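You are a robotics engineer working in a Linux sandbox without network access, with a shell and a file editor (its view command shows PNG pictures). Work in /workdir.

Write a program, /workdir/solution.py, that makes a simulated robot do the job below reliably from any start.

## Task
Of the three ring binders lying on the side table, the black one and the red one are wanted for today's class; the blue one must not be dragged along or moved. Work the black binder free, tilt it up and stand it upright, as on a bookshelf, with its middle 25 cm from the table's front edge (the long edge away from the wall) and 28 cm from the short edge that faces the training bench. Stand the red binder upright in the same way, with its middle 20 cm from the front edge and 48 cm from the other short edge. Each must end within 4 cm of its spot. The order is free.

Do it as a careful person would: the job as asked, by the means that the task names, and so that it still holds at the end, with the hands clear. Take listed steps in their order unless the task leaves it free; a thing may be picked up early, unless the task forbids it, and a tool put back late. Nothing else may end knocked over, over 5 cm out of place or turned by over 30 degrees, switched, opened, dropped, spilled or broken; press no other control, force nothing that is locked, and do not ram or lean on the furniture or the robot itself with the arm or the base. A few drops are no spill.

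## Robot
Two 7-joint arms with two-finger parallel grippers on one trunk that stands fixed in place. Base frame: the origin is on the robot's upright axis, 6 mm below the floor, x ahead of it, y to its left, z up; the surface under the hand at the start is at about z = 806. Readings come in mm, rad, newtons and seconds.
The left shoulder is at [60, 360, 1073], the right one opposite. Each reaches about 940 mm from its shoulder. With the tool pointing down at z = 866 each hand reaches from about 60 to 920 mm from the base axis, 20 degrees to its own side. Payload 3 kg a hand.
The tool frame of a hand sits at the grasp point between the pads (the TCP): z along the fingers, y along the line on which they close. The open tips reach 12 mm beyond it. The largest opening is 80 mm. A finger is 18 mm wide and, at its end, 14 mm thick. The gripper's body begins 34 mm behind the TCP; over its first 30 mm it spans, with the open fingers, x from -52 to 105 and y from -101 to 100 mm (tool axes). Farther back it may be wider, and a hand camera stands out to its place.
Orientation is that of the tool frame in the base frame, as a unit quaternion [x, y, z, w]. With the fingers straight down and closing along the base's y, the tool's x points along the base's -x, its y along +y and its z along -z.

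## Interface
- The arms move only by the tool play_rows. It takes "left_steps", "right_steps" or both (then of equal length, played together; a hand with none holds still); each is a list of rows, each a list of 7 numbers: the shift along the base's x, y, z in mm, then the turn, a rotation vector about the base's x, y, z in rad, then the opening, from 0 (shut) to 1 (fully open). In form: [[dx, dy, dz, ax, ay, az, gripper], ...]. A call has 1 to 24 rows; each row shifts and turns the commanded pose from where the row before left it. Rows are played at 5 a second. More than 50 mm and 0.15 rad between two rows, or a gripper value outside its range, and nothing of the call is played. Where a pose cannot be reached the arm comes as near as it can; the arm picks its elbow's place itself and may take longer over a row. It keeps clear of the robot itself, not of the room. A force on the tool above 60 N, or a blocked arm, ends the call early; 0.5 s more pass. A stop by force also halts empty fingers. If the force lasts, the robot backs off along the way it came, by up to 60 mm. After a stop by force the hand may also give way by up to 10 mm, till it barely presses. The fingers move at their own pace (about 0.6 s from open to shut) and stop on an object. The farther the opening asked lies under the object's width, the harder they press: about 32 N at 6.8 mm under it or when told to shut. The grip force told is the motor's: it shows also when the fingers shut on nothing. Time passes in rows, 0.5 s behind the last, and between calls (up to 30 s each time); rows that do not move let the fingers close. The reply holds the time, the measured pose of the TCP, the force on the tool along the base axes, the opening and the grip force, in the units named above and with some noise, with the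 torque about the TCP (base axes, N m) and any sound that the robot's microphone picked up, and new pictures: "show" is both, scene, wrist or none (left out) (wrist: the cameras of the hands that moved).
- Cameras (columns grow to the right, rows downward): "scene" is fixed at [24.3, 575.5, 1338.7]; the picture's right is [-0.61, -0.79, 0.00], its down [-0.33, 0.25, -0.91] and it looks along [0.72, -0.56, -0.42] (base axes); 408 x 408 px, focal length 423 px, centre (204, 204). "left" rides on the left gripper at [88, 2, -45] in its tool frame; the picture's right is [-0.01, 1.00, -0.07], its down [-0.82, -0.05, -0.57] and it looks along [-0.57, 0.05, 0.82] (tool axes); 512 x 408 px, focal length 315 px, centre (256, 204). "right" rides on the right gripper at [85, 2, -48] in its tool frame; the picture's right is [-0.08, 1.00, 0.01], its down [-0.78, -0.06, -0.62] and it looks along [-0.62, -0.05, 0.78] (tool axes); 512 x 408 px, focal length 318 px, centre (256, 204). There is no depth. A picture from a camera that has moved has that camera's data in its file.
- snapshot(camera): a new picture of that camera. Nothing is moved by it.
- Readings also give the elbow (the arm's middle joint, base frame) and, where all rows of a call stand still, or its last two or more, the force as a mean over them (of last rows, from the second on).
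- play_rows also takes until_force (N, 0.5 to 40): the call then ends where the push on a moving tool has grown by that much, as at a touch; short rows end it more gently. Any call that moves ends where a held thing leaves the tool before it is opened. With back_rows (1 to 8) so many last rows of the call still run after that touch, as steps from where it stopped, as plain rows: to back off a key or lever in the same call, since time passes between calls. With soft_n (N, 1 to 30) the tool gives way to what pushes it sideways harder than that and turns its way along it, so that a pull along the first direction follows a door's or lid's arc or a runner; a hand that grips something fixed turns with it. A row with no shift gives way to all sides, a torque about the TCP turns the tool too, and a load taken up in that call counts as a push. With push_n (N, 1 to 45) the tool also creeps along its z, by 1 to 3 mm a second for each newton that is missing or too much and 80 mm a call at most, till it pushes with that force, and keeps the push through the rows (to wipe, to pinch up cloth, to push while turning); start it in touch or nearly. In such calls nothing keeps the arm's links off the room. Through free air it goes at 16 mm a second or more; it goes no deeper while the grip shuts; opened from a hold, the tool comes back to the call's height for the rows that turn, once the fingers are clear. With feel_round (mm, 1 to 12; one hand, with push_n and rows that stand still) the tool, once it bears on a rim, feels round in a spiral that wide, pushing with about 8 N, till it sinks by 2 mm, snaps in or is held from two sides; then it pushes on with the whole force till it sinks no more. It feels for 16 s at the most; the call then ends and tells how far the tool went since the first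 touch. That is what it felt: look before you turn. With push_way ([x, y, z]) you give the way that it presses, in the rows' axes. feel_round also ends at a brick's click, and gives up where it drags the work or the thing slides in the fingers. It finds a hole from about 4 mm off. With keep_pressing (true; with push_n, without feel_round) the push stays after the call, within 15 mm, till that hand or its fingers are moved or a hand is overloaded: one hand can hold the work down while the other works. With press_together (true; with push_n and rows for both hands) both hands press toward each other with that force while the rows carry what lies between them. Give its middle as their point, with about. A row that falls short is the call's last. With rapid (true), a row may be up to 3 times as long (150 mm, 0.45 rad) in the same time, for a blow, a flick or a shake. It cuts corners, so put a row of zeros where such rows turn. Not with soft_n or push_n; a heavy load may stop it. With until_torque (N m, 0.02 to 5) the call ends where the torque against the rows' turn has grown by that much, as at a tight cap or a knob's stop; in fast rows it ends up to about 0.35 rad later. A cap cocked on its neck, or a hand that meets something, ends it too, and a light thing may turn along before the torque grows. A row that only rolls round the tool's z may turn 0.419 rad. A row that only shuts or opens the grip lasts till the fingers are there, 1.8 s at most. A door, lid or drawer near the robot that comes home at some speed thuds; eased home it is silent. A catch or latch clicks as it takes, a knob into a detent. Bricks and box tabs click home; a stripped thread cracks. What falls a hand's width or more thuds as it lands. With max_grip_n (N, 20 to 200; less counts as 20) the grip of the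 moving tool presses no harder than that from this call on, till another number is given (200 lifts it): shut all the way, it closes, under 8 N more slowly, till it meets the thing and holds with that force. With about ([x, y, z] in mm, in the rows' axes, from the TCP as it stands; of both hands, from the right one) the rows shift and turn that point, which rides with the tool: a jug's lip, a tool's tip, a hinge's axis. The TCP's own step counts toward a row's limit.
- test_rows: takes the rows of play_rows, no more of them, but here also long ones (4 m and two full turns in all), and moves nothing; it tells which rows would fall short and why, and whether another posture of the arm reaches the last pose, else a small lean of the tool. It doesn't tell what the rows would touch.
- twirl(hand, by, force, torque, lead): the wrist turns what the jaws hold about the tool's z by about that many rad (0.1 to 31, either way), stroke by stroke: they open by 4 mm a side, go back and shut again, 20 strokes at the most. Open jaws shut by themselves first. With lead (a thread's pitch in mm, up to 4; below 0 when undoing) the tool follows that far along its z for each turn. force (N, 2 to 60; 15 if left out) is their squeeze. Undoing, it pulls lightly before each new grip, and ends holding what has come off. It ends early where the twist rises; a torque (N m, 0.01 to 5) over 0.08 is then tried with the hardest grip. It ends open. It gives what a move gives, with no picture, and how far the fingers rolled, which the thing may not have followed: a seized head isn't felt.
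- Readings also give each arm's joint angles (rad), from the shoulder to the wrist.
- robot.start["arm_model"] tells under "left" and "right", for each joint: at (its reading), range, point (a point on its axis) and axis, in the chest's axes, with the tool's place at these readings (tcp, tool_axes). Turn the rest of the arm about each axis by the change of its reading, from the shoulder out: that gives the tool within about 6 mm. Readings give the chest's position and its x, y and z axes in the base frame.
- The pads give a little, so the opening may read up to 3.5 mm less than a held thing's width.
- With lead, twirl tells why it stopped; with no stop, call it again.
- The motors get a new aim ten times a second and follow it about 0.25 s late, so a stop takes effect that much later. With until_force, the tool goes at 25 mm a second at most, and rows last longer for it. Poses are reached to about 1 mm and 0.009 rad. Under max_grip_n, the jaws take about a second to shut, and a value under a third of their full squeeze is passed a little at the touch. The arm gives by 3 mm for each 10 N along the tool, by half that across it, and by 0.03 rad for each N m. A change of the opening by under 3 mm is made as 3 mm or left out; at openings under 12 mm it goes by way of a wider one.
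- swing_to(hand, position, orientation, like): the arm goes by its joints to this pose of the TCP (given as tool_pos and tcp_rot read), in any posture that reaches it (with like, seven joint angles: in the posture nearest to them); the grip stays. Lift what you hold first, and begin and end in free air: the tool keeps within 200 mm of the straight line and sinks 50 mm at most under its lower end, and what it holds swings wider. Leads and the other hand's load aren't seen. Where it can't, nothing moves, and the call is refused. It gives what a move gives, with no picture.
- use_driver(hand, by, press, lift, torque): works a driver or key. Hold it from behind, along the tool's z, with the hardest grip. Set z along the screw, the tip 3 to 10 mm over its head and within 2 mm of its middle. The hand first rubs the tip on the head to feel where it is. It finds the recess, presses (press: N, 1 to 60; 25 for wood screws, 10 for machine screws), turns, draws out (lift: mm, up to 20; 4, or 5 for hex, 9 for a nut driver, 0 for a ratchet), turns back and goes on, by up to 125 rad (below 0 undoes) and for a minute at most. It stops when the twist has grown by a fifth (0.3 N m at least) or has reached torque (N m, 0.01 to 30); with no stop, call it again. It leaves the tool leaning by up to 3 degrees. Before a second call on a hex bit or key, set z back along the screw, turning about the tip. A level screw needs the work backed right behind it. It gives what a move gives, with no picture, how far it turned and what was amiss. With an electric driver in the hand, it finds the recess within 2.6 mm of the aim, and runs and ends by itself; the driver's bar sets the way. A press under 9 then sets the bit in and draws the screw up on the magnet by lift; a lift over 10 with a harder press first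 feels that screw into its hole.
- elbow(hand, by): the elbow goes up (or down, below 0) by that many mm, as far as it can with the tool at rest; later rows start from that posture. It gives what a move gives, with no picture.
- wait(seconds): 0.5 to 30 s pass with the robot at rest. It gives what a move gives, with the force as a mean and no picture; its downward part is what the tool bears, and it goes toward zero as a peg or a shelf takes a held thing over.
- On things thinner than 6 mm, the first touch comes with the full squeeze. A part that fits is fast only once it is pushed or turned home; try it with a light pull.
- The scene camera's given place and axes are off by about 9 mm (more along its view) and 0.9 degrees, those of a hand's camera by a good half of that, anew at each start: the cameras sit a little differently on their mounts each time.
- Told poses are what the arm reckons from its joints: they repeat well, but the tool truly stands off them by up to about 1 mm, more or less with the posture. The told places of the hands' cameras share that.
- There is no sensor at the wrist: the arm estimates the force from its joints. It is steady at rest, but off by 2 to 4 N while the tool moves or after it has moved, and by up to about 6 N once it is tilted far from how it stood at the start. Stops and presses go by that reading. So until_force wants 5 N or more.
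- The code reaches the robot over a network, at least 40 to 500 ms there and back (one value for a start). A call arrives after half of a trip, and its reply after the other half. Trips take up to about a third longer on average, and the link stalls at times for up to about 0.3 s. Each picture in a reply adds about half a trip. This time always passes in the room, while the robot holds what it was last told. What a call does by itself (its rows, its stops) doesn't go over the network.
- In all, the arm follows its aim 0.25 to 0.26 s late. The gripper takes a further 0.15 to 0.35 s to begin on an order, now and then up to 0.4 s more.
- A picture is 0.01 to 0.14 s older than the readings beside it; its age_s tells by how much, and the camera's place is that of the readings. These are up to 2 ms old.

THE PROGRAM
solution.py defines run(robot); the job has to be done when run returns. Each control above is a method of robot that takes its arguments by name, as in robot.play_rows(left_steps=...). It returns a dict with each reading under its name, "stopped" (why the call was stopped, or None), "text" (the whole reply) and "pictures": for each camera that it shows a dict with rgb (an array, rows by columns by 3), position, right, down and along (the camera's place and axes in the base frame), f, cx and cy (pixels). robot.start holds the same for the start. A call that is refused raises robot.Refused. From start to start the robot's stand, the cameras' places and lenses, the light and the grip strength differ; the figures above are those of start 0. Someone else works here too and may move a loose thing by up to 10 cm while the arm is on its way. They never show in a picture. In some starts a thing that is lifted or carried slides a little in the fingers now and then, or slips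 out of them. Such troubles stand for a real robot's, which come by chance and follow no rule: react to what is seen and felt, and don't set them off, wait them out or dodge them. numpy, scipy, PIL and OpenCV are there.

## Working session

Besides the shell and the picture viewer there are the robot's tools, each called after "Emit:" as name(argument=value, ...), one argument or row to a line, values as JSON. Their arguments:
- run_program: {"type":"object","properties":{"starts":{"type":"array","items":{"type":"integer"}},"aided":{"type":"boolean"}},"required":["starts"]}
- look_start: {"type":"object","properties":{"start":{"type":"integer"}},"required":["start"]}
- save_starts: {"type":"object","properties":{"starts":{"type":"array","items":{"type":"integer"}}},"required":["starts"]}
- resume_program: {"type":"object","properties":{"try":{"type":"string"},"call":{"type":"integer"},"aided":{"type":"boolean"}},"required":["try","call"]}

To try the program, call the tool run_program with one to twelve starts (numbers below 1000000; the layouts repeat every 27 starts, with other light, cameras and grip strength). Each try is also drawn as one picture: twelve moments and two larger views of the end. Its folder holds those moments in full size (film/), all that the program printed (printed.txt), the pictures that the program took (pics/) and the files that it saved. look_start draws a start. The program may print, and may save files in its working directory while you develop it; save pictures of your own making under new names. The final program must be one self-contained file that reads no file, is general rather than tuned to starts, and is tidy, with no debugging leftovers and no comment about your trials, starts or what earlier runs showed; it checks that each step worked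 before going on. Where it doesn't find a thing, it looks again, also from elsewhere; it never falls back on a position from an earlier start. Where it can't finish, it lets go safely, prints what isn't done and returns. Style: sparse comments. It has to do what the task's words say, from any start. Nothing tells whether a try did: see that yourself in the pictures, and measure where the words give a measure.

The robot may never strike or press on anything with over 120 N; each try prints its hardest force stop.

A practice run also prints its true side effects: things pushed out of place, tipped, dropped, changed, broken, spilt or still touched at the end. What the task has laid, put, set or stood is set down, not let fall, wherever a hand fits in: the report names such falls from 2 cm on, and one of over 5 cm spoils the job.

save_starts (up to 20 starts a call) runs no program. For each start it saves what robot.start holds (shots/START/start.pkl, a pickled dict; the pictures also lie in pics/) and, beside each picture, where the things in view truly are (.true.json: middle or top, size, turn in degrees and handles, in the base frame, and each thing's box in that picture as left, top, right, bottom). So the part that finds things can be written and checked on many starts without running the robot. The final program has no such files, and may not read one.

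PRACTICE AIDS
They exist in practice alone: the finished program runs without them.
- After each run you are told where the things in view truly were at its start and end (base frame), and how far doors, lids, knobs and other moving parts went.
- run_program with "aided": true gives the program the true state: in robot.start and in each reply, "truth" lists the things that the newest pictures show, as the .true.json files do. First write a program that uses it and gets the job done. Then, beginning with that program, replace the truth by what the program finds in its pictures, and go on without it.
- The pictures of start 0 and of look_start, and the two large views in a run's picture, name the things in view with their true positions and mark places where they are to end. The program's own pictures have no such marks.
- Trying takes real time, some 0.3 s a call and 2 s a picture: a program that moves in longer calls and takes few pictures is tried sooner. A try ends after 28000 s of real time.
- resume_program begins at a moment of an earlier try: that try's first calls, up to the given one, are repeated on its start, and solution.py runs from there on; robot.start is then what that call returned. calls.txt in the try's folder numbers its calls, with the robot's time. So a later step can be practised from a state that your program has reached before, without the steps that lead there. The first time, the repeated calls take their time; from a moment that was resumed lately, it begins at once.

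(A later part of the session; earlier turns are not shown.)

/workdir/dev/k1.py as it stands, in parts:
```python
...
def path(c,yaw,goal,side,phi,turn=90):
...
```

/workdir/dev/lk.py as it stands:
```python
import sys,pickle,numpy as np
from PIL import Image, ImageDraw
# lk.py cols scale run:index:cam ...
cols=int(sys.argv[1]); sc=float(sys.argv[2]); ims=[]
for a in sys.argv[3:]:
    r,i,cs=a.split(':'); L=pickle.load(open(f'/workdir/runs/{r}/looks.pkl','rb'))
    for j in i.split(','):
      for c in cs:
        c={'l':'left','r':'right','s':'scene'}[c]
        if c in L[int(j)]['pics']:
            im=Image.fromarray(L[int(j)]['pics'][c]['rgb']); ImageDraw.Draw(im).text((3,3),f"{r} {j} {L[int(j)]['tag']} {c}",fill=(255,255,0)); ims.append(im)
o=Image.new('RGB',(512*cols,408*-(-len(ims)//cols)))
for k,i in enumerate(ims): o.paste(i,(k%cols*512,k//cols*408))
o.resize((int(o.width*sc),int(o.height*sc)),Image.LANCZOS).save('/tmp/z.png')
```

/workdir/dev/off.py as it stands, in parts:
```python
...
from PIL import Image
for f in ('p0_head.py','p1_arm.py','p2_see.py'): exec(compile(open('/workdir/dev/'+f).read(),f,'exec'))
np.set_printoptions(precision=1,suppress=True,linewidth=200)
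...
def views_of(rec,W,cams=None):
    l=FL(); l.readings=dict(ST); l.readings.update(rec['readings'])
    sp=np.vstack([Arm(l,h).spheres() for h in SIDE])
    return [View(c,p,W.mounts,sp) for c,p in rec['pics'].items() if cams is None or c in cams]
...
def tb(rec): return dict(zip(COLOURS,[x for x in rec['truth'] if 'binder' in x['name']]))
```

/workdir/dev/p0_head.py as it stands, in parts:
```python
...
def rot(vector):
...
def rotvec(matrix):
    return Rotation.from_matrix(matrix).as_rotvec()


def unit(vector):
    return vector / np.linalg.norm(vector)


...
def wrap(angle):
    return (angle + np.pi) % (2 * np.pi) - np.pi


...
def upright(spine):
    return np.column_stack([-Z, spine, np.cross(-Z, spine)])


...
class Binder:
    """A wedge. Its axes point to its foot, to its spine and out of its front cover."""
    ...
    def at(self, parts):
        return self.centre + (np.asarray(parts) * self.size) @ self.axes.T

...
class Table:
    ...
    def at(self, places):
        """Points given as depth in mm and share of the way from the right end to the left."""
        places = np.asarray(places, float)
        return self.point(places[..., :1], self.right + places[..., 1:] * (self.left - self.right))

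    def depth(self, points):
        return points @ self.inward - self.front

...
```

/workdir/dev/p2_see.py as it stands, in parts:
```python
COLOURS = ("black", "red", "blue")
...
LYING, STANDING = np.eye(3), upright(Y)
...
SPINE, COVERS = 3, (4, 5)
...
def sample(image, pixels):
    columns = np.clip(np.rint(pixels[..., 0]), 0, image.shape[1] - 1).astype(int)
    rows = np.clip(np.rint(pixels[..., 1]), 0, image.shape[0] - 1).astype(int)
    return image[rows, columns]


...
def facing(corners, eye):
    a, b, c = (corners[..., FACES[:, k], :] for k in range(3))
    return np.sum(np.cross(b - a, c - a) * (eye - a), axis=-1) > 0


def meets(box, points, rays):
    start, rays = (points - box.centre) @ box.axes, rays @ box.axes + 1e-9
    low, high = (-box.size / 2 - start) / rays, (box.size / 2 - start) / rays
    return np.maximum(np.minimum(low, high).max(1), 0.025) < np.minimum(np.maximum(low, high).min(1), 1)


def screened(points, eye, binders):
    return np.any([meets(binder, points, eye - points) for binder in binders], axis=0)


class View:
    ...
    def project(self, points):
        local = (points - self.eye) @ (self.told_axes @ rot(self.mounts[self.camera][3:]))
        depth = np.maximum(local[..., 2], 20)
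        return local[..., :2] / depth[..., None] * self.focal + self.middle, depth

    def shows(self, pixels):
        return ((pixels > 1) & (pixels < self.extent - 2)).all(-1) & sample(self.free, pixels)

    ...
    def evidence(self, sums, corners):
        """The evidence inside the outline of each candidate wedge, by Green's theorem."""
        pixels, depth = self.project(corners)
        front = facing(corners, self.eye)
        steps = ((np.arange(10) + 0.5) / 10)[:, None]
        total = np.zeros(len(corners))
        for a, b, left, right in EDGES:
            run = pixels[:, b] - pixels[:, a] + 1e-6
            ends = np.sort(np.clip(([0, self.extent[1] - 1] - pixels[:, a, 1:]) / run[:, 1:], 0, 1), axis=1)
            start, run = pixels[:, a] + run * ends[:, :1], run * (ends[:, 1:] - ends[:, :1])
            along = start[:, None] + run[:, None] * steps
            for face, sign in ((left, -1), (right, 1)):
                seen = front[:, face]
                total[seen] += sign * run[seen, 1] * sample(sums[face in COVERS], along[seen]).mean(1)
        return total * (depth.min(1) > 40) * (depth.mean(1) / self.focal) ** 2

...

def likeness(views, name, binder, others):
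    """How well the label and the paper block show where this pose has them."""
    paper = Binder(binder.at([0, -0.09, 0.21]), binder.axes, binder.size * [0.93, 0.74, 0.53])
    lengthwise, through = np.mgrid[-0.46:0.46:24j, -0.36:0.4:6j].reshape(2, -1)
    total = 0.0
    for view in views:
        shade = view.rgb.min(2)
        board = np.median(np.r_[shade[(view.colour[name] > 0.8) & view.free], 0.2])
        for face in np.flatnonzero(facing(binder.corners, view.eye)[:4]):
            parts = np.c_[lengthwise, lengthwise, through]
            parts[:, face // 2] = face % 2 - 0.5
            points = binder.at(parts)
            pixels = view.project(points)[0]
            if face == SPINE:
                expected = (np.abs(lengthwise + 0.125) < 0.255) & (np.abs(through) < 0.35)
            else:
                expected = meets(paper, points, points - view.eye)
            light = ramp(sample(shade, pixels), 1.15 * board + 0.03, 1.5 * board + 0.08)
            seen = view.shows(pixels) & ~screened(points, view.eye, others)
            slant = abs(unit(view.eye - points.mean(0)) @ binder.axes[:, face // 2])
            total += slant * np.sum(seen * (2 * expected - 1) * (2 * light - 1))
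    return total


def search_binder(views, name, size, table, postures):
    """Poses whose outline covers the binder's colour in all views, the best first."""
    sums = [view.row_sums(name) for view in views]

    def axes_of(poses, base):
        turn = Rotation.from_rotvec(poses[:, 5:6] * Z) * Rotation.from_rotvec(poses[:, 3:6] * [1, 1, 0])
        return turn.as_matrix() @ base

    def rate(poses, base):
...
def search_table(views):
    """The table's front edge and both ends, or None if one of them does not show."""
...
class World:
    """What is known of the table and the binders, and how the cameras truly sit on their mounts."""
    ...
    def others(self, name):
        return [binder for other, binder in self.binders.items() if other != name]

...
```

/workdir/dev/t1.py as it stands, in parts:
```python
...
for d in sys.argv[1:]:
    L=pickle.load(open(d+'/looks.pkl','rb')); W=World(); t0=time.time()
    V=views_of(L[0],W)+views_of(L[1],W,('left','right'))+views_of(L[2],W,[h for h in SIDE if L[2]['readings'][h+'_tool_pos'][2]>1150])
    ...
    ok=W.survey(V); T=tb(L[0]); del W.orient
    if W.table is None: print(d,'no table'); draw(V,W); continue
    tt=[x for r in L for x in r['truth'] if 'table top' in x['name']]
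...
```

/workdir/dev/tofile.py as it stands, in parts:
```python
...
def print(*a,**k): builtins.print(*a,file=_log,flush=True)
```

Emit:
run_program(
  starts=[41,42,43,44,45,46,47,48,49,50,51,52],
  aided=true,
)

```text
start 41: the program ran to its end; ended at 30 s after 20 calls; force stops 0; side effects: none; picture: runs/012_start41/film.png
truly, at the start (base frame, mm): ring binder middle [636.0, 26.0, 914.0], turned 86.0 degrees; side table top top [928.0, 104.0, 807.0], turned 176.0 degrees; ring binder middle [654.0, 138.0, 839.0], turned 86.0 degrees; ring binder middle [659.0, -148.0, 839.0], turned 86.0 degrees
truly, at the end (base frame, mm): ring binder middle [636.0, 26.0, 914.0], turned 86.0 degrees; side table top top [928.0, 104.0, 807.0], turned 176.0 degrees; ring binder middle [654.0, 138.0, 839.0], turned 86.0 degrees; ring binder middle [659.0, -148.0, 839.0], turned 86.0 degrees

start 42: the program ran to its end; ended at 23 s after 20 calls; force stops 0; side effects: none; picture: runs/012_start42/film.png
truly, at the start (base frame, mm): ring binder middle [646.0, -9.0, 919.0], turned 93.0 degrees; side table top top [916.0, 179.0, 810.0], turned -177.0 degrees; ring binder middle [637.0, 178.0, 843.0], turned 93.0 degrees; ring binder middle [651.0, -113.0, 843.0], turned 93.0 degrees
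truly, at the end (base frame, mm): ring binder middle [646.0, -9.0, 919.0], turned 93.0 degrees; side table top top [916.0, 179.0, 810.0], turned -177.0 degrees; ring binder middle [637.0, 178.0, 843.0], turned 93.0 degrees; ring binder middle [651.0, -113.0, 843.0], turned 93.0 degrees

start 43: the program ran to its end; ended at 21 s after 20 calls; force stops 0; side effects: none; picture: runs/012_start43/film.png
truly, at the start (base frame, mm): ring binder middle [667.0, 82.0, 904.0], turned 86.0 degrees; side table top top [951.0, 111.0, 800.0], turned 176.0 degrees; ring binder middle [676.0, 133.0, 832.0], turned 86.0 degrees; ring binder middle [698.0, -162.0, 832.0], turned 87.0 degrees
truly, at the end (base frame, mm): ring binder middle [667.0, 82.0, 904.0], turned 86.0 degrees; side table top top [951.0, 111.0, 800.0], turned 176.0 degrees; ring binder middle [676.0, 133.0, 832.0], turned 86.0 degrees; ring binder middle [698.0, -162.0, 832.0], turned 87.0 degrees

start 44: the program ran to its end; ended at 22 s after 20 calls; force stops 0; side effects: none; picture: runs/012_start44/film.png
truly, at the start (base frame, mm): ring binder middle [658.0, -38.0, 907.0], turned 84.0 degrees; side table top top [951.0, 32.0, 793.0], turned 174.0 degrees; ring binder middle [679.0, 70.0, 827.0], turned 84.0 degrees; ring binder middle [684.0, -231.0, 827.0], turned 84.0 degrees
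truly, at the end (base frame, mm): ring binder middle [658.0, -38.0, 907.0], turned 84.0 degrees; side table top top [951.0, 32.0, 793.0], turned 174.0 degrees; ring binder middle [679.0, 70.0, 827.0], turned 84.0 degrees; ring binder middle [684.0, -231.0, 827.0], turned 84.0 degrees

start 45: the program ran to its end; ended at 29 s after 20 calls; force stops 0; side effects: none; picture: runs/012_start45/film.png
truly, at the start (base frame, mm): ring binder middle [673.0, 5.0, 903.0], turned 84.0 degrees; side table top top [958.0, 19.0, 791.0], turned 174.0 degrees; ring binder middle [684.0, 54.0, 825.0], turned 84.0 degrees; ring binder middle [683.0, -221.0, 825.0], turned 84.0 degrees
truly, at the end (base frame, mm): ring binder middle [673.0, 5.0, 903.0], turned 84.0 degrees; side table top top [958.0, 19.0, 791.0], turned 174.0 degrees; ring binder middle [684.0, 54.0, 825.0], turned 84.0 degrees; ring binder middle [683.0, -221.0, 825.0], turned 84.0 degrees

start 46: the program ran to its end; ended at 29 s after 20 calls; force stops 0; side effects: none; picture: runs/012_start46/film.png
truly, at the start (base frame, mm): ring binder middle [629.0, -18.0, 909.0], turned 92.0 degrees; side table top top [901.0, 168.0, 800.0], turned -178.0 degrees; ring binder middle [622.0, 165.0, 833.0], turned 92.0 degrees; ring binder middle [634.0, -123.0, 833.0], turned 92.0 degrees
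truly, at the end (base frame, mm): ring binder middle [629.0, -18.0, 909.0], turned 92.0 degrees; side table top top [901.0, 168.0, 800.0], turned -178.0 degrees; ring binder middle [622.0, 165.0, 833.0], turned 92.0 degrees; ring binder middle [634.0, -123.0, 833.0], turned 92.0 degrees

start 47: the program ran to its end; ended at 25 s after 20 calls; force stops 0; side effects: none; picture: runs/012_start47/film.png
truly, at the start (base frame, mm): ring binder middle [677.0, 113.0, 909.0], turned 91.0 degrees; ring binder middle [640.0, 164.0, 836.0], turned 91.0 degrees; ring binder middle [646.0, -127.0, 836.0], turned 91.0 degrees
truly, at the end (base frame, mm): ring binder middle [677.0, 113.0, 909.0], turned 91.0 degrees; ring binder middle [640.0, 164.0, 836.0], turned 91.0 degrees; ring binder middle [646.0, -127.0, 836.0], turned 91.0 degrees

start 48: the program ran to its end; ended at 25 s after 20 calls; force stops 0; side effects: none; picture: runs/012_start48/film.png
truly, at the start (base frame, mm): ring binder middle [620.0, -129.0, 915.0], turned 84.0 degrees; side table top top [915.0, 15.0, 806.0], turned 174.0 degrees; ring binder middle [639.0, 53.0, 839.0], turned 84.0 degrees; ring binder middle [609.0, -233.0, 839.0], turned 84.0 degrees
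truly, at the end (base frame, mm): ring binder middle [620.0, -129.0, 915.0], turned 84.0 degrees; side table top top [915.0, 15.0, 806.0], turned 174.0 degrees; ring binder middle [639.0, 53.0, 839.0], turned 84.0 degrees; ring binder middle [609.0, -233.0, 839.0], turned 84.0 degrees

start 49: the program ran to its end; ended at 31 s after 20 calls; force stops 0; side effects: none; picture: runs/012_start49/film.png
truly, at the start (base frame, mm): ring binder middle [674.0, 78.0, 909.0], turned 86.0 degrees; ring binder middle [653.0, 132.0, 833.0], turned 86.0 degrees; ring binder middle [666.0, -168.0, 833.0], turned 86.0 degrees
truly, at the end (base frame, mm): ring binder middle [674.0, 78.0, 909.0], turned 86.0 degrees; ring binder middle [653.0, 132.0, 833.0], turned 86.0 degrees; ring binder middle [666.0, -168.0, 833.0], turned 86.0 degrees

start 50: the program ran to its end; ended at 23 s after 20 calls; force stops 0; side effects: none; picture: runs/012_start50/film.png
truly, at the start (base frame, mm): ring binder middle [668.0, -2.0, 909.0], turned 92.0 degrees; side table top top [939.0, 184.0, 799.0], turned -178.0 degrees; ring binder middle [659.0, 184.0, 832.0], turned 92.0 degrees; ring binder middle [672.0, -106.0, 832.0], turned 92.0 degrees
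truly, at the end (base frame, mm): ring binder middle [668.0, -2.0, 909.0], turned 92.0 degrees; side table top top [939.0, 184.0, 799.0], turned -178.0 degrees; ring binder middle [659.0, 184.0, 832.0], turned 92.0 degrees; ring binder middle [672.0, -106.0, 832.0], turned 92.0 degrees

start 51: the program ran to its end; ended at 23 s after 20 calls; force stops 0; side effects: none; picture: runs/012_start51/film.png
truly, at the start (base frame, mm): ring binder middle [656.0, 21.0, 919.0], turned 87.0 degrees; side table top top [946.0, 98.0, 806.0], turned 176.0 degrees; ring binder middle [672.0, 127.0, 840.0], turned 87.0 degrees; ring binder middle [689.0, -174.0, 840.0], turned 86.0 degrees
truly, at the end (base frame, mm): ring binder middle [656.0, 21.0, 919.0], turned 87.0 degrees; side table top top [946.0, 98.0, 806.0], turned 176.0 degrees; ring binder middle [672.0, 127.0, 840.0], turned 87.0 degrees; ring binder middle [689.0, -174.0, 840.0], turned 86.0 degrees

start 52: the program ran to its end; ended at 24 s after 20 calls; force stops 0; side effects: none; picture: runs/012_start52/film.png
truly, at the start (base frame, mm): ring binder middle [668.0, 9.0, 906.0], turned 93.0 degrees; side table top top [936.0, 200.0, 797.0], turned -177.0 degrees; ring binder middle [656.0, 194.0, 830.0], turned 93.0 degrees; ring binder middle [673.0, -95.0, 830.0], turned 93.0 degrees
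truly, at the end (base frame, mm): ring binder middle [668.0, 9.0, 906.0], turned 93.0 degrees; side table top top [936.0, 200.0, 797.0], turned -177.0 degrees; ring binder middle [656.0, 194.0, 830.0], turned 93.0 degrees; ring binder middle [673.0, -95.0, 830.0], turned 93.0 degrees
```

Emit:
run_program(
  starts=[53,54,55,56,57,58,59,60,61,62,63,64],
  aided=true,
)

```text
start 53: the program ran to its end; ended at 25 s after 20 calls; force stops 0; side effects: none; picture: runs/013_start53/film.png
truly, at the start (base frame, mm): ring binder middle [660.0, -68.0, 902.0], turned 85.0 degrees; side table top top [951.0, 87.0, 793.0], turned 175.0 degrees; ring binder middle [674.0, 118.0, 825.0], turned 85.0 degrees; ring binder middle [650.0, -170.0, 825.0], turned 85.0 degrees
truly, at the end (base frame, mm): ring binder middle [660.0, -68.0, 902.0], turned 85.0 degrees; side table top top [951.0, 87.0, 793.0], turned 175.0 degrees; ring binder middle [674.0, 118.0, 825.0], turned 85.0 degrees; ring binder middle [650.0, -170.0, 825.0], turned 85.0 degrees

start 54: the program ran to its end; ended at 26 s after 20 calls; force stops 0; side effects: none; picture: runs/013_start54/film.png
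truly, at the start (base frame, mm): ring binder middle [635.0, 60.0, 911.0], turned 94.0 degrees; side table top top [910.0, 129.0, 806.0], turned -176.0 degrees; ring binder middle [636.0, 111.0, 837.0], turned 94.0 degrees; ring binder middle [687.0, -159.0, 837.0], turned 94.0 degrees
truly, at the end (base frame, mm): ring binder middle [635.0, 60.0, 911.0], turned 94.0 degrees; side table top top [910.0, 129.0, 806.0], turned -176.0 degrees; ring binder middle [636.0, 111.0, 837.0], turned 94.0 degrees; ring binder middle [687.0, -159.0, 837.0], turned 94.0 degrees

start 55: the program ran to its end; ended at 21 s after 20 calls; force stops 0; side effects: none; picture: runs/013_start55/film.png
truly, at the start (base frame, mm): ring binder middle [695.0, 74.0, 906.0], turned 89.0 degrees; ring binder middle [670.0, 124.0, 834.0], turned 89.0 degrees; ring binder middle [690.0, -159.0, 834.0], turned 89.0 degrees
truly, at the end (base frame, mm): ring binder middle [695.0, 74.0, 906.0], turned 89.0 degrees; ring binder middle [670.0, 124.0, 834.0], turned 89.0 degrees; ring binder middle [690.0, -159.0, 834.0], turned 89.0 degrees

start 56: the program ran to its end; ended at 22 s after 20 calls; force stops 0; side effects: none; picture: runs/013_start56/film.png
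truly, at the start (base frame, mm): ring binder middle [673.0, 79.0, 910.0], turned 93.0 degrees; side table top top [942.0, 186.0, 803.0], turned -177.0 degrees; ring binder middle [667.0, 185.0, 835.0], turned 93.0 degrees; ring binder middle [681.0, -106.0, 835.0], turned 93.0 degrees
truly, at the end (base frame, mm): ring binder middle [673.0, 79.0, 910.0], turned 93.0 degrees; side table top top [942.0, 186.0, 803.0], turned -177.0 degrees; ring binder middle [667.0, 185.0, 835.0], turned 93.0 degrees; ring binder middle [681.0, -106.0, 835.0], turned 93.0 degrees

start 57: the program ran to its end; ended at 32 s after 20 calls; force stops 0; side effects: none; picture: runs/013_start57/film.png
truly, at the start (base frame, mm): ring binder middle [629.0, 115.0, 900.0], turned 94.0 degrees; side table top top [905.0, 230.0, 794.0], turned -176.0 degrees; ring binder middle [630.0, 222.0, 826.0], turned 94.0 degrees; ring binder middle [676.0, -58.0, 826.0], turned 94.0 degrees
truly, at the end (base frame, mm): ring binder middle [629.0, 115.0, 900.0], turned 94.0 degrees; side table top top [905.0, 230.0, 794.0], turned -176.0 degrees; ring binder middle [630.0, 222.0, 826.0], turned 94.0 degrees; ring binder middle [676.0, -58.0, 826.0], turned 94.0 degrees

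start 58: the program ran to its end; ended at 21 s after 20 calls; force stops 0; side effects: none; picture: runs/013_start58/film.png
truly, at the start (base frame, mm): ring binder middle [658.0, -132.0, 908.0], turned 85.0 degrees; side table top top [952.0, 19.0, 798.0], turned 175.0 degrees; ring binder middle [675.0, 53.0, 831.0], turned 85.0 degrees; ring binder middle [649.0, -234.0, 831.0], turned 85.0 degrees
truly, at the end (base frame, mm): ring binder middle [658.0, -132.0, 908.0], turned 85.0 degrees; side table top top [952.0, 19.0, 798.0], turned 175.0 degrees; ring binder middle [675.0, 53.0, 831.0], turned 85.0 degrees; ring binder middle [649.0, -234.0, 831.0], turned 85.0 degrees

start 59: the program ran to its end; ended at 22 s after 20 calls; force stops 0; side effects: none; picture: runs/013_start59/film.png
truly, at the start (base frame, mm): ring binder middle [691.0, -16.0, 902.0], turned 88.0 degrees; side table top top [979.0, 77.0, 793.0], turned 178.0 degrees; ring binder middle [704.0, 94.0, 825.0], turned 88.0 degrees; ring binder middle [721.0, -188.0, 825.0], turned 88.0 degrees
truly, at the end (base frame, mm): ring binder middle [691.0, -16.0, 902.0], turned 88.0 degrees; side table top top [979.0, 77.0, 793.0], turned 178.0 degrees; ring binder middle [704.0, 94.0, 825.0], turned 88.0 degrees; ring binder middle [721.0, -188.0, 825.0], turned 88.0 degrees

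start 60: the program ran to its end; ended at 29 s after 20 calls; force stops 0; side effects: none; picture: runs/013_start60/film.png
truly, at the start (base frame, mm): ring binder middle [669.0, 176.0, 907.0], turned 96.0 degrees; ring binder middle [628.0, 226.0, 834.0], turned 96.0 degrees; ring binder middle [663.0, -83.0, 834.0], turned 96.0 degrees
truly, at the end (base frame, mm): ring binder middle [669.0, 176.0, 907.0], turned 96.0 degrees; ring binder middle [628.0, 226.0, 834.0], turned 96.0 degrees; ring binder middle [663.0, -83.0, 834.0], turned 96.0 degrees

start 61: the program ran to its end; ended at 27 s after 20 calls; force stops 0; side effects: none; picture: runs/013_start61/film.png
truly, at the start (base frame, mm): ring binder middle [657.0, 12.0, 905.0], turned 97.0 degrees; side table top top [913.0, 218.0, 795.0], turned -173.0 degrees; ring binder middle [634.0, 198.0, 828.0], turned 97.0 degrees; ring binder middle [669.0, -92.0, 828.0], turned 97.0 degrees
truly, at the end (base frame, mm): ring binder middle [657.0, 12.0, 905.0], turned 97.0 degrees; side table top top [913.0, 218.0, 795.0], turned -173.0 degrees; ring binder middle [634.0, 198.0, 828.0], turned 97.0 degrees; ring binder middle [669.0, -92.0, 828.0], turned 97.0 degrees

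start 62: the program ran to its end; ended at 27 s after 20 calls; force stops 0; side effects: none; picture: runs/013_start62/film.png
truly, at the start (base frame, mm): ring binder middle [670.0, 92.0, 894.0], turned 90.0 degrees; side table top top [951.0, 140.0, 791.0], turned -180.0 degrees; ring binder middle [675.0, 141.0, 822.0], turned 90.0 degrees; ring binder middle [716.0, -149.0, 822.0], turned 90.0 degrees
truly, at the end (base frame, mm): ring binder middle [670.0, 92.0, 894.0], turned 90.0 degrees; side table top top [951.0, 140.0, 791.0], turned -180.0 degrees; ring binder middle [675.0, 141.0, 822.0], turned 90.0 degrees; ring binder middle [716.0, -149.0, 822.0], turned 90.0 degrees

start 63: the program ran to its end; ended at 23 s after 20 calls; force stops 0; side effects: none; picture: runs/013_start63/film.png
truly, at the start (base frame, mm): ring binder middle [646.0, 16.0, 915.0], turned 84.0 degrees; side table top top [932.0, 33.0, 802.0], turned 174.0 degrees; ring binder middle [656.0, 66.0, 836.0], turned 84.0 degrees; ring binder middle [665.0, -228.0, 836.0], turned 84.0 degrees
truly, at the end (base frame, mm): ring binder middle [646.0, 16.0, 915.0], turned 84.0 degrees; side table top top [932.0, 33.0, 802.0], turned 174.0 degrees; ring binder middle [656.0, 66.0, 836.0], turned 84.0 degrees; ring binder middle [665.0, -228.0, 836.0], turned 84.0 degrees

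start 64: the program ran to its end; ended at 21 s after 20 calls; force stops 0; side effects: none; picture: runs/013_start64/film.png
truly, at the start (base frame, mm): ring binder middle [684.0, 30.0, 898.0], turned 85.0 degrees; side table top top [971.0, 50.0, 795.0], turned 175.0 degrees; ring binder middle [697.0, 84.0, 826.0], turned 85.0 degrees; ring binder middle [706.0, -216.0, 826.0], turned 85.0 degrees
truly, at the end (base frame, mm): ring binder middle [684.0, 30.0, 898.0], turned 85.0 degrees; side table top top [971.0, 50.0, 795.0], turned 175.0 degrees; ring binder middle [697.0, 84.0, 826.0], turned 85.0 degrees; ring binder middle [706.0, -216.0, 826.0], turned 85.0 degrees
```

```bash
cd /workdir/dev && cp p2_see.py p2_see_old.py && python3 - <<'EOF'
s=open('p2_see.py').read()
s=s.replace("return total * (depth.min(1) > 40) * (depth.mean(1) / self.focal) ** 2","return total * (depth.min(1) > 40) * (500 / self.focal) ** 2")
a=s.index('def likeness'); b=s.index('def search_binder')
s=s[:a]+'''def likeness(views, name, binder, others):
    """How well the label and the paper block show along the sides where this pose has them."""
    lengthwise, through = np.meshgrid(np.linspace(-0.45, 0.45, 25), np.linspace(-0.36, 0.36, 7))
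    paper, label = lengthwise < 0.28, np.abs(lengthwise + 0.125) < 0.255
    total = 0.0
    for view in views:
        shade = np.log(view.rgb.min(2) + 0.08)
        for face, expected in ((0, 0.5 * paper), (1, 0.5 * paper), (SPINE, label)):
            if not facing(binder.corners, view.eye)[face]:
                continue
            parts = np.dstack([lengthwise, lengthwise, through]).reshape(-1, 3)
            parts[:, face // 2] = face % 2 - 0.5
            points = binder.at(parts)
            pixels = view.project(points)[0]
            seen = (view.shows(pixels) & ~screened(points, view.eye, others)).reshape(through.shape)
            light = sample(shade, pixels).reshape(through.shape)
            light -= np.sum(light * seen, axis=1, keepdims=True) / np.maximum(seen.sum(1, keepdims=True), 1)
            slant = abs(unit(view.eye - points.mean(0)) @ binder.axes[:, face // 2])
            total += slant * np.sum(seen * expected * light)
    return total


'''+s[b:]
s=s.replace("return np.any([meets(binder, points, eye - points) for binder in binders], axis=0)","hidden = np.zeros(len(points), bool)\n    for binder in binders:\n        hidden |= meets(binder, points, eye - points)\n    return hidden")
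open('p2_see.py','w').write(s)
EOF
cat >> off.py <<'EOF'
def true_binders(rec):
    out={}
    T=tb(rec)
    for n,k in T.items():
        Tt,Wd,H=k['size']
        if k.get('tilt',0)>60:
            a=np.arcsin(min(1,(k['foot_top_z'][1]-k['foot_top_z'][0]-Tt)/Wd))
            out[n]=Binder(np.array(k['centre'],float),rot(Z*np.radians(k['yaw']-90))@rot(X*a),np.array([H,Wd,Tt]))
        else: out[n]=Binder(np.array(k['centre'],float),upright(rot(Z*np.radians(k['yaw']-90))[:,0]),np.array([H,Wd,Tt]))
    return out
def true_table(L):
    for r in L:
        for x in r['truth']:
            if 'table top' in x['name']:
                yaw=wrap(np.radians(x['yaw']-180)); R=rot(Z*yaw); c=np.array(x['top'])
                return Table(c[2],yaw,c@R[:,0]-375,c@R[:,1]-750,c@R[:,1]+750)
def pmap(f,args):
    import multiprocessing as mp
    with mp.Pool(2) as p:
        for r in p.imap(f,args):
            if r: print(r,flush=True)
def D(a):
    import os
    return a if os.path.isdir(a) else sorted(glob.glob(f'/workdir/runs/*_start{a}'))[-1]
EOF
cat > t2.py <<'EOF'
from off import *
def f(d):
    d=D(d)
    L=pickle.load(open(d+'/looks.pkl','rb')); W=World(); t0=time.time()
    V=views_of(L[0],W)+views_of(L[1],W,('left','right'))+views_of(L[2],W,('left','right'))
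    T=true_binders(L[0]); W.table=search_table([v for v in V if v.camera!='scene'])
    if W.table is None: return d+' no table'
    W.binders={n:search_binder(V,n,W.size,W.table,[LYING])[0] for n in COLOURS}
    o=d[-7:]+' %d %.0fs '%(W.table.left-W.table.right,time.time()-t0)+' '.join([f"{(W.binders[n].centre-T[n].centre).round().astype(int)} {np.degrees(rotvec(W.binders[n].axes@T[n].axes.T)).round().astype(int)}" for n in COLOURS])
    W.binders=T
    for n in COLOURS[:2]:
        b=W.binders[n]; o+=' '+str(np.array([likeness(V,n,replace(b,axes=b.axes@rot(Z*k*np.pi)@rot(X*f*np.pi)),W.others(n)) for k in range(2) for f in (0,1)]).round().astype(int))
    return o
pmap(f,sys.argv[1:])
EOF
export OMP_NUM_THREADS=1 OPENBLAS_NUM_THREADS=1; time python3 t2.py $(seq 27 64)
```

```text
start27 1506 3s [  3 -10  -1] [-2  1  2] [ -5 -15  16] [-6 -1  0] [-3  4 -6] [  2  -2 178] [47 -6 -5  6] [33 -3 -3  5]
start28 1497 3s [-4  0  0] [-1  3  1] [-12   0   5] [-2  1  1] [-3 -1  4] [-1  1 -2] [ 50 -10 -10  11] [37 -6 -6 10]
start29 1500 3s [ 5  7 -1] [  0  -1 176] [ 2 -4 -1] [  2  -1 179] [ 3  6 -9] [  -3    1 -178] [42 -7 -6  6] [33 -3 -3 11]
start30 1485 3s [ -3 -10  -5] [-1 -1  1] [-12 -12   2] [-5 -2  0] [-7  1 -2] [0 2 0] [37 -5 -4  0] [26 -2 -2  4]
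start31 1476 3s [ 36  36 -60] [  2 -11 177] [-4 -2  2] [-1  1 -1] [2 0 0] [1 3 0] [ 44 -10  -7   3] [25 -4 -4  5]
start32 1503 3s [-6  4  5] [2 1 0] [-11   5   1] [  0  -4 178] [-12  -2   4] [  -2    6 -175] [39 -9 -8 18] [20 -3 -3 12]
start33 1503 3s [ 9  5 -7] [  4  -4 179] [5 8 4] [-5  0  5] [ 3 -1 -6] [  -6    3 -179] [ 60 -10  -7   5] [54 -3 -3  7]
start34 1491 3s [-6  3  4] [  -2   12 -177] [-12   0   4] [-3  1  2] [ 0 -3 -1] [-1  1 -2] [59 -8 -9  3] [32 -1 -1  5]
start35 1482 3s [ 1 -5  0] [-1  0 -1] [-15  -3  16] [-4  0 -4] [-5  0 -2] [  1  -2 179] [40 -8 -8  5] [38 -4 -4  4]
start36 1503 3s [ 3 -1 -4] [-2  1  3] [423 434  79] [-4  1 53] [ -7 -14   0] [3 1 1] [71 -4 -7  7] [57 -2 -2  5]
start37 1494 3s [-3  6 -1] [  2  -2 179] [-7  7  8] [-3  0 -1] [-3 -1 -1] [  1  -1 178] [55 -7 -7  6] [42 -2 -2  9]
start38 1497 3s [-7 -2  2] [-2  2 -1] [-11  -2   9] [-5 -1  3] [-11  -3   0] [-1  1  3] [46 -7 -7  0] [24 -1 -1  4]
start39 1485 3s [-5  6 -2] [-1  2 -4] [0 2 2] [-1  0  0] [-7  5 -5] [  -4    6 -178] [ 75  -8 -11   6] [45 -1 -1  8]
start40 1515 3s [  4   7 -12] [2 3 2] [ 3  4 -4] [ 0  1 -2] [-1 -8 -8] [ 1  2 -3] [54 -5 -6 13] [28 -1 -1  8]
start41 1506 3s [-3  5 -2] [0 0 4] [-5  7 -4] [   0    4 -178] [-7  4  0] [1 1 1] [33 -4 -6 11] [22 -2 -2 10]
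start42 948 2s [ 4 10 -7] [ 0  3 -2] [ 2 10  0] [-2 -1  5] [ 3  5 -8] [  -3    5 -179] [46 -8 -9  8] [35 -1 -1  9]
start43 1500 3s [ 4  1 -1] [-2  1  4] [-7  6  7] [-3  0  6] [-1  3 -3] [  -2    5 -180] [36 -7 -6 -1] [24  0  0  0]
start44 1488 3s [-6  8 -3] [0 0 4] [-14  14  -1] [0 1 2] [-11 -55  -4] [ 4  2 19] [ 51  -9 -10   9] [26 -2 -2  6]
start45 1485 3s [-5  7  6] [  0  -3 175] [-6  7 20] [-5  0  1] [-6 15  6] [ 1  1 -2] [60 -7 -8  8] [38  0  0  7]
start46 1647 3s [6 3 6] [ 1  1 -3] [-3  5  0] [-2 -2  6] [ 0 -2  4] [0 2 0] [47 -6 -9  8] [26 -2 -2  7]
start47 1506 3s [10  8 -6] [-2  1  2] [-3  8  4] [-2  0  3] [-4 -3 -3] [  -1    8 -177] [ 53 -12 -11  19] [38  1  1 14]
start48 1497 3s [ 6  3 -9] [-1  0  2] [ -5   3 -10] [-1  2  2] [ -7  -8 -21] [  -4    7 -177] [52 -6 -6 11] [29 -2 -2 10]
start49 1485 3s [2 8 3] [   0    6 -180] [-5  8 12] [-1  1  0] [0 4 1] [  0  -3 179] [34 -9 -4  9] [24 -2 -2  8]
start50 1491 3s [-3  1 -3] [ 0  3 -1] [ 1 -2 -3] [-1  1 -1] [ 0  0 -2] [1 2 1] [45 -8 -9 11] [22 -2 -2  7]
start51 1497 3s [-2  6 -2] [-2  0  3] [-13   9   7] [-3  0  3] [-7  0  7] [0 2 2] [ 64  -7 -10   6] [39  0  0  8]
start52 1491 3s [-17   2  -5] [-2  2  0] [-13   1  -1] [  3  -1 176] [-2 -2 -5] [1 2 1] [38 -9 -6 11] [41 -4 -4 17]
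start53 1479 3s [-14   4  -6] [  3 -12 179] [-13  -1  11] [-5  1  4] [-14   6   7] [4 2 4] [48 -9 -7 11] [33 -4 -4 13]
start54 1494 3s [ 5 -2 -2] [  0  -5 177] [  1 -11   5] [-1  0 -3] [-4 14 -8] [-3  1  1] [ 61  -6 -12  11] [45 -5 -5 11]
start55 1491 3s [-14  -4   6] [-3  2 -5] [-10   6   4] [-1  0  2] [-5  6 -2] [1 0 0] [ 45  -8 -11  12] [32 -3 -3 10]
start56 1506 3s [10 -6 -3] [-2  1 -5] [10 -9 -2] [-3  0  0] [  6   7 -11] [  -4    0 -179] [33 -8 -7  6] [35 -3 -3 10]
start57 1500 3s [-6 11  5] [  0  -4 179] [-10   3   9] [-3  1 -1] [-14  10   7] [0 2 6] [28 -2 -6  0] [20 -1 -1  5]
start58 1485 3s [-5  4 -3] [  -2   10 -180] [-3  0 -3] [-2  2  2] [-9  3  5] [2 3 1] [56 -8 -8 13] [29 -2 -2  9]
start59 1494 3s [-6  8 -2] [-1  2  2] [-9  8  1] [-2 -1  0] [-2  4 -4] [0 0 1] [ 44  -8 -12  13] [23 -3 -3 11]
start60 1491 3s [ 9 11 -3] [  3  -4 175] [2 7 8] [-3  0  2] [ 4  0 -4] [-2  3 -4] [ 47 -16  -9  10] [51 -5 -5 12]
start61 1488 3s [ 0 11  0] [ 0  1 -2] [1 9 5] [-1  0 -2] [-8  7 -4] [  -4    4 -178] [47 -9 -7  8] [32 -3 -3  9]
start62 1479 3s [-11  -1  -1] [-1  1  4] [-2 -2 24] [-6  1  2] [-4  4 -4] [  2  -4 178] [55 -8 -8  1] [47 -2 -2  6]
start63 1500 3s [-8 -4 -5] [0 1 6] [460 430  68] [ 0  1 49] [-18 -33   2] [  -1   10 -179] [56 -5 -9  2] [34 -1 -1  3]
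start64 1491 3s [-11   1  -2] [  -2    1 -178] [-15   7   3] [-2  1  5] [ -6 -11  -5] [-1  0  0] [54 -8 -8  9] [35 -3 -3  8]
real	1m2.740s
user	2m1.604s
sys	0m0.452s
```

```bash
cd /workdir/dev && python3 lk.py 4 0.7 012_start42:0,1:lr 012_start46:0,1:lr 011_start36:0,1:lr
```

```text
(no output)
```

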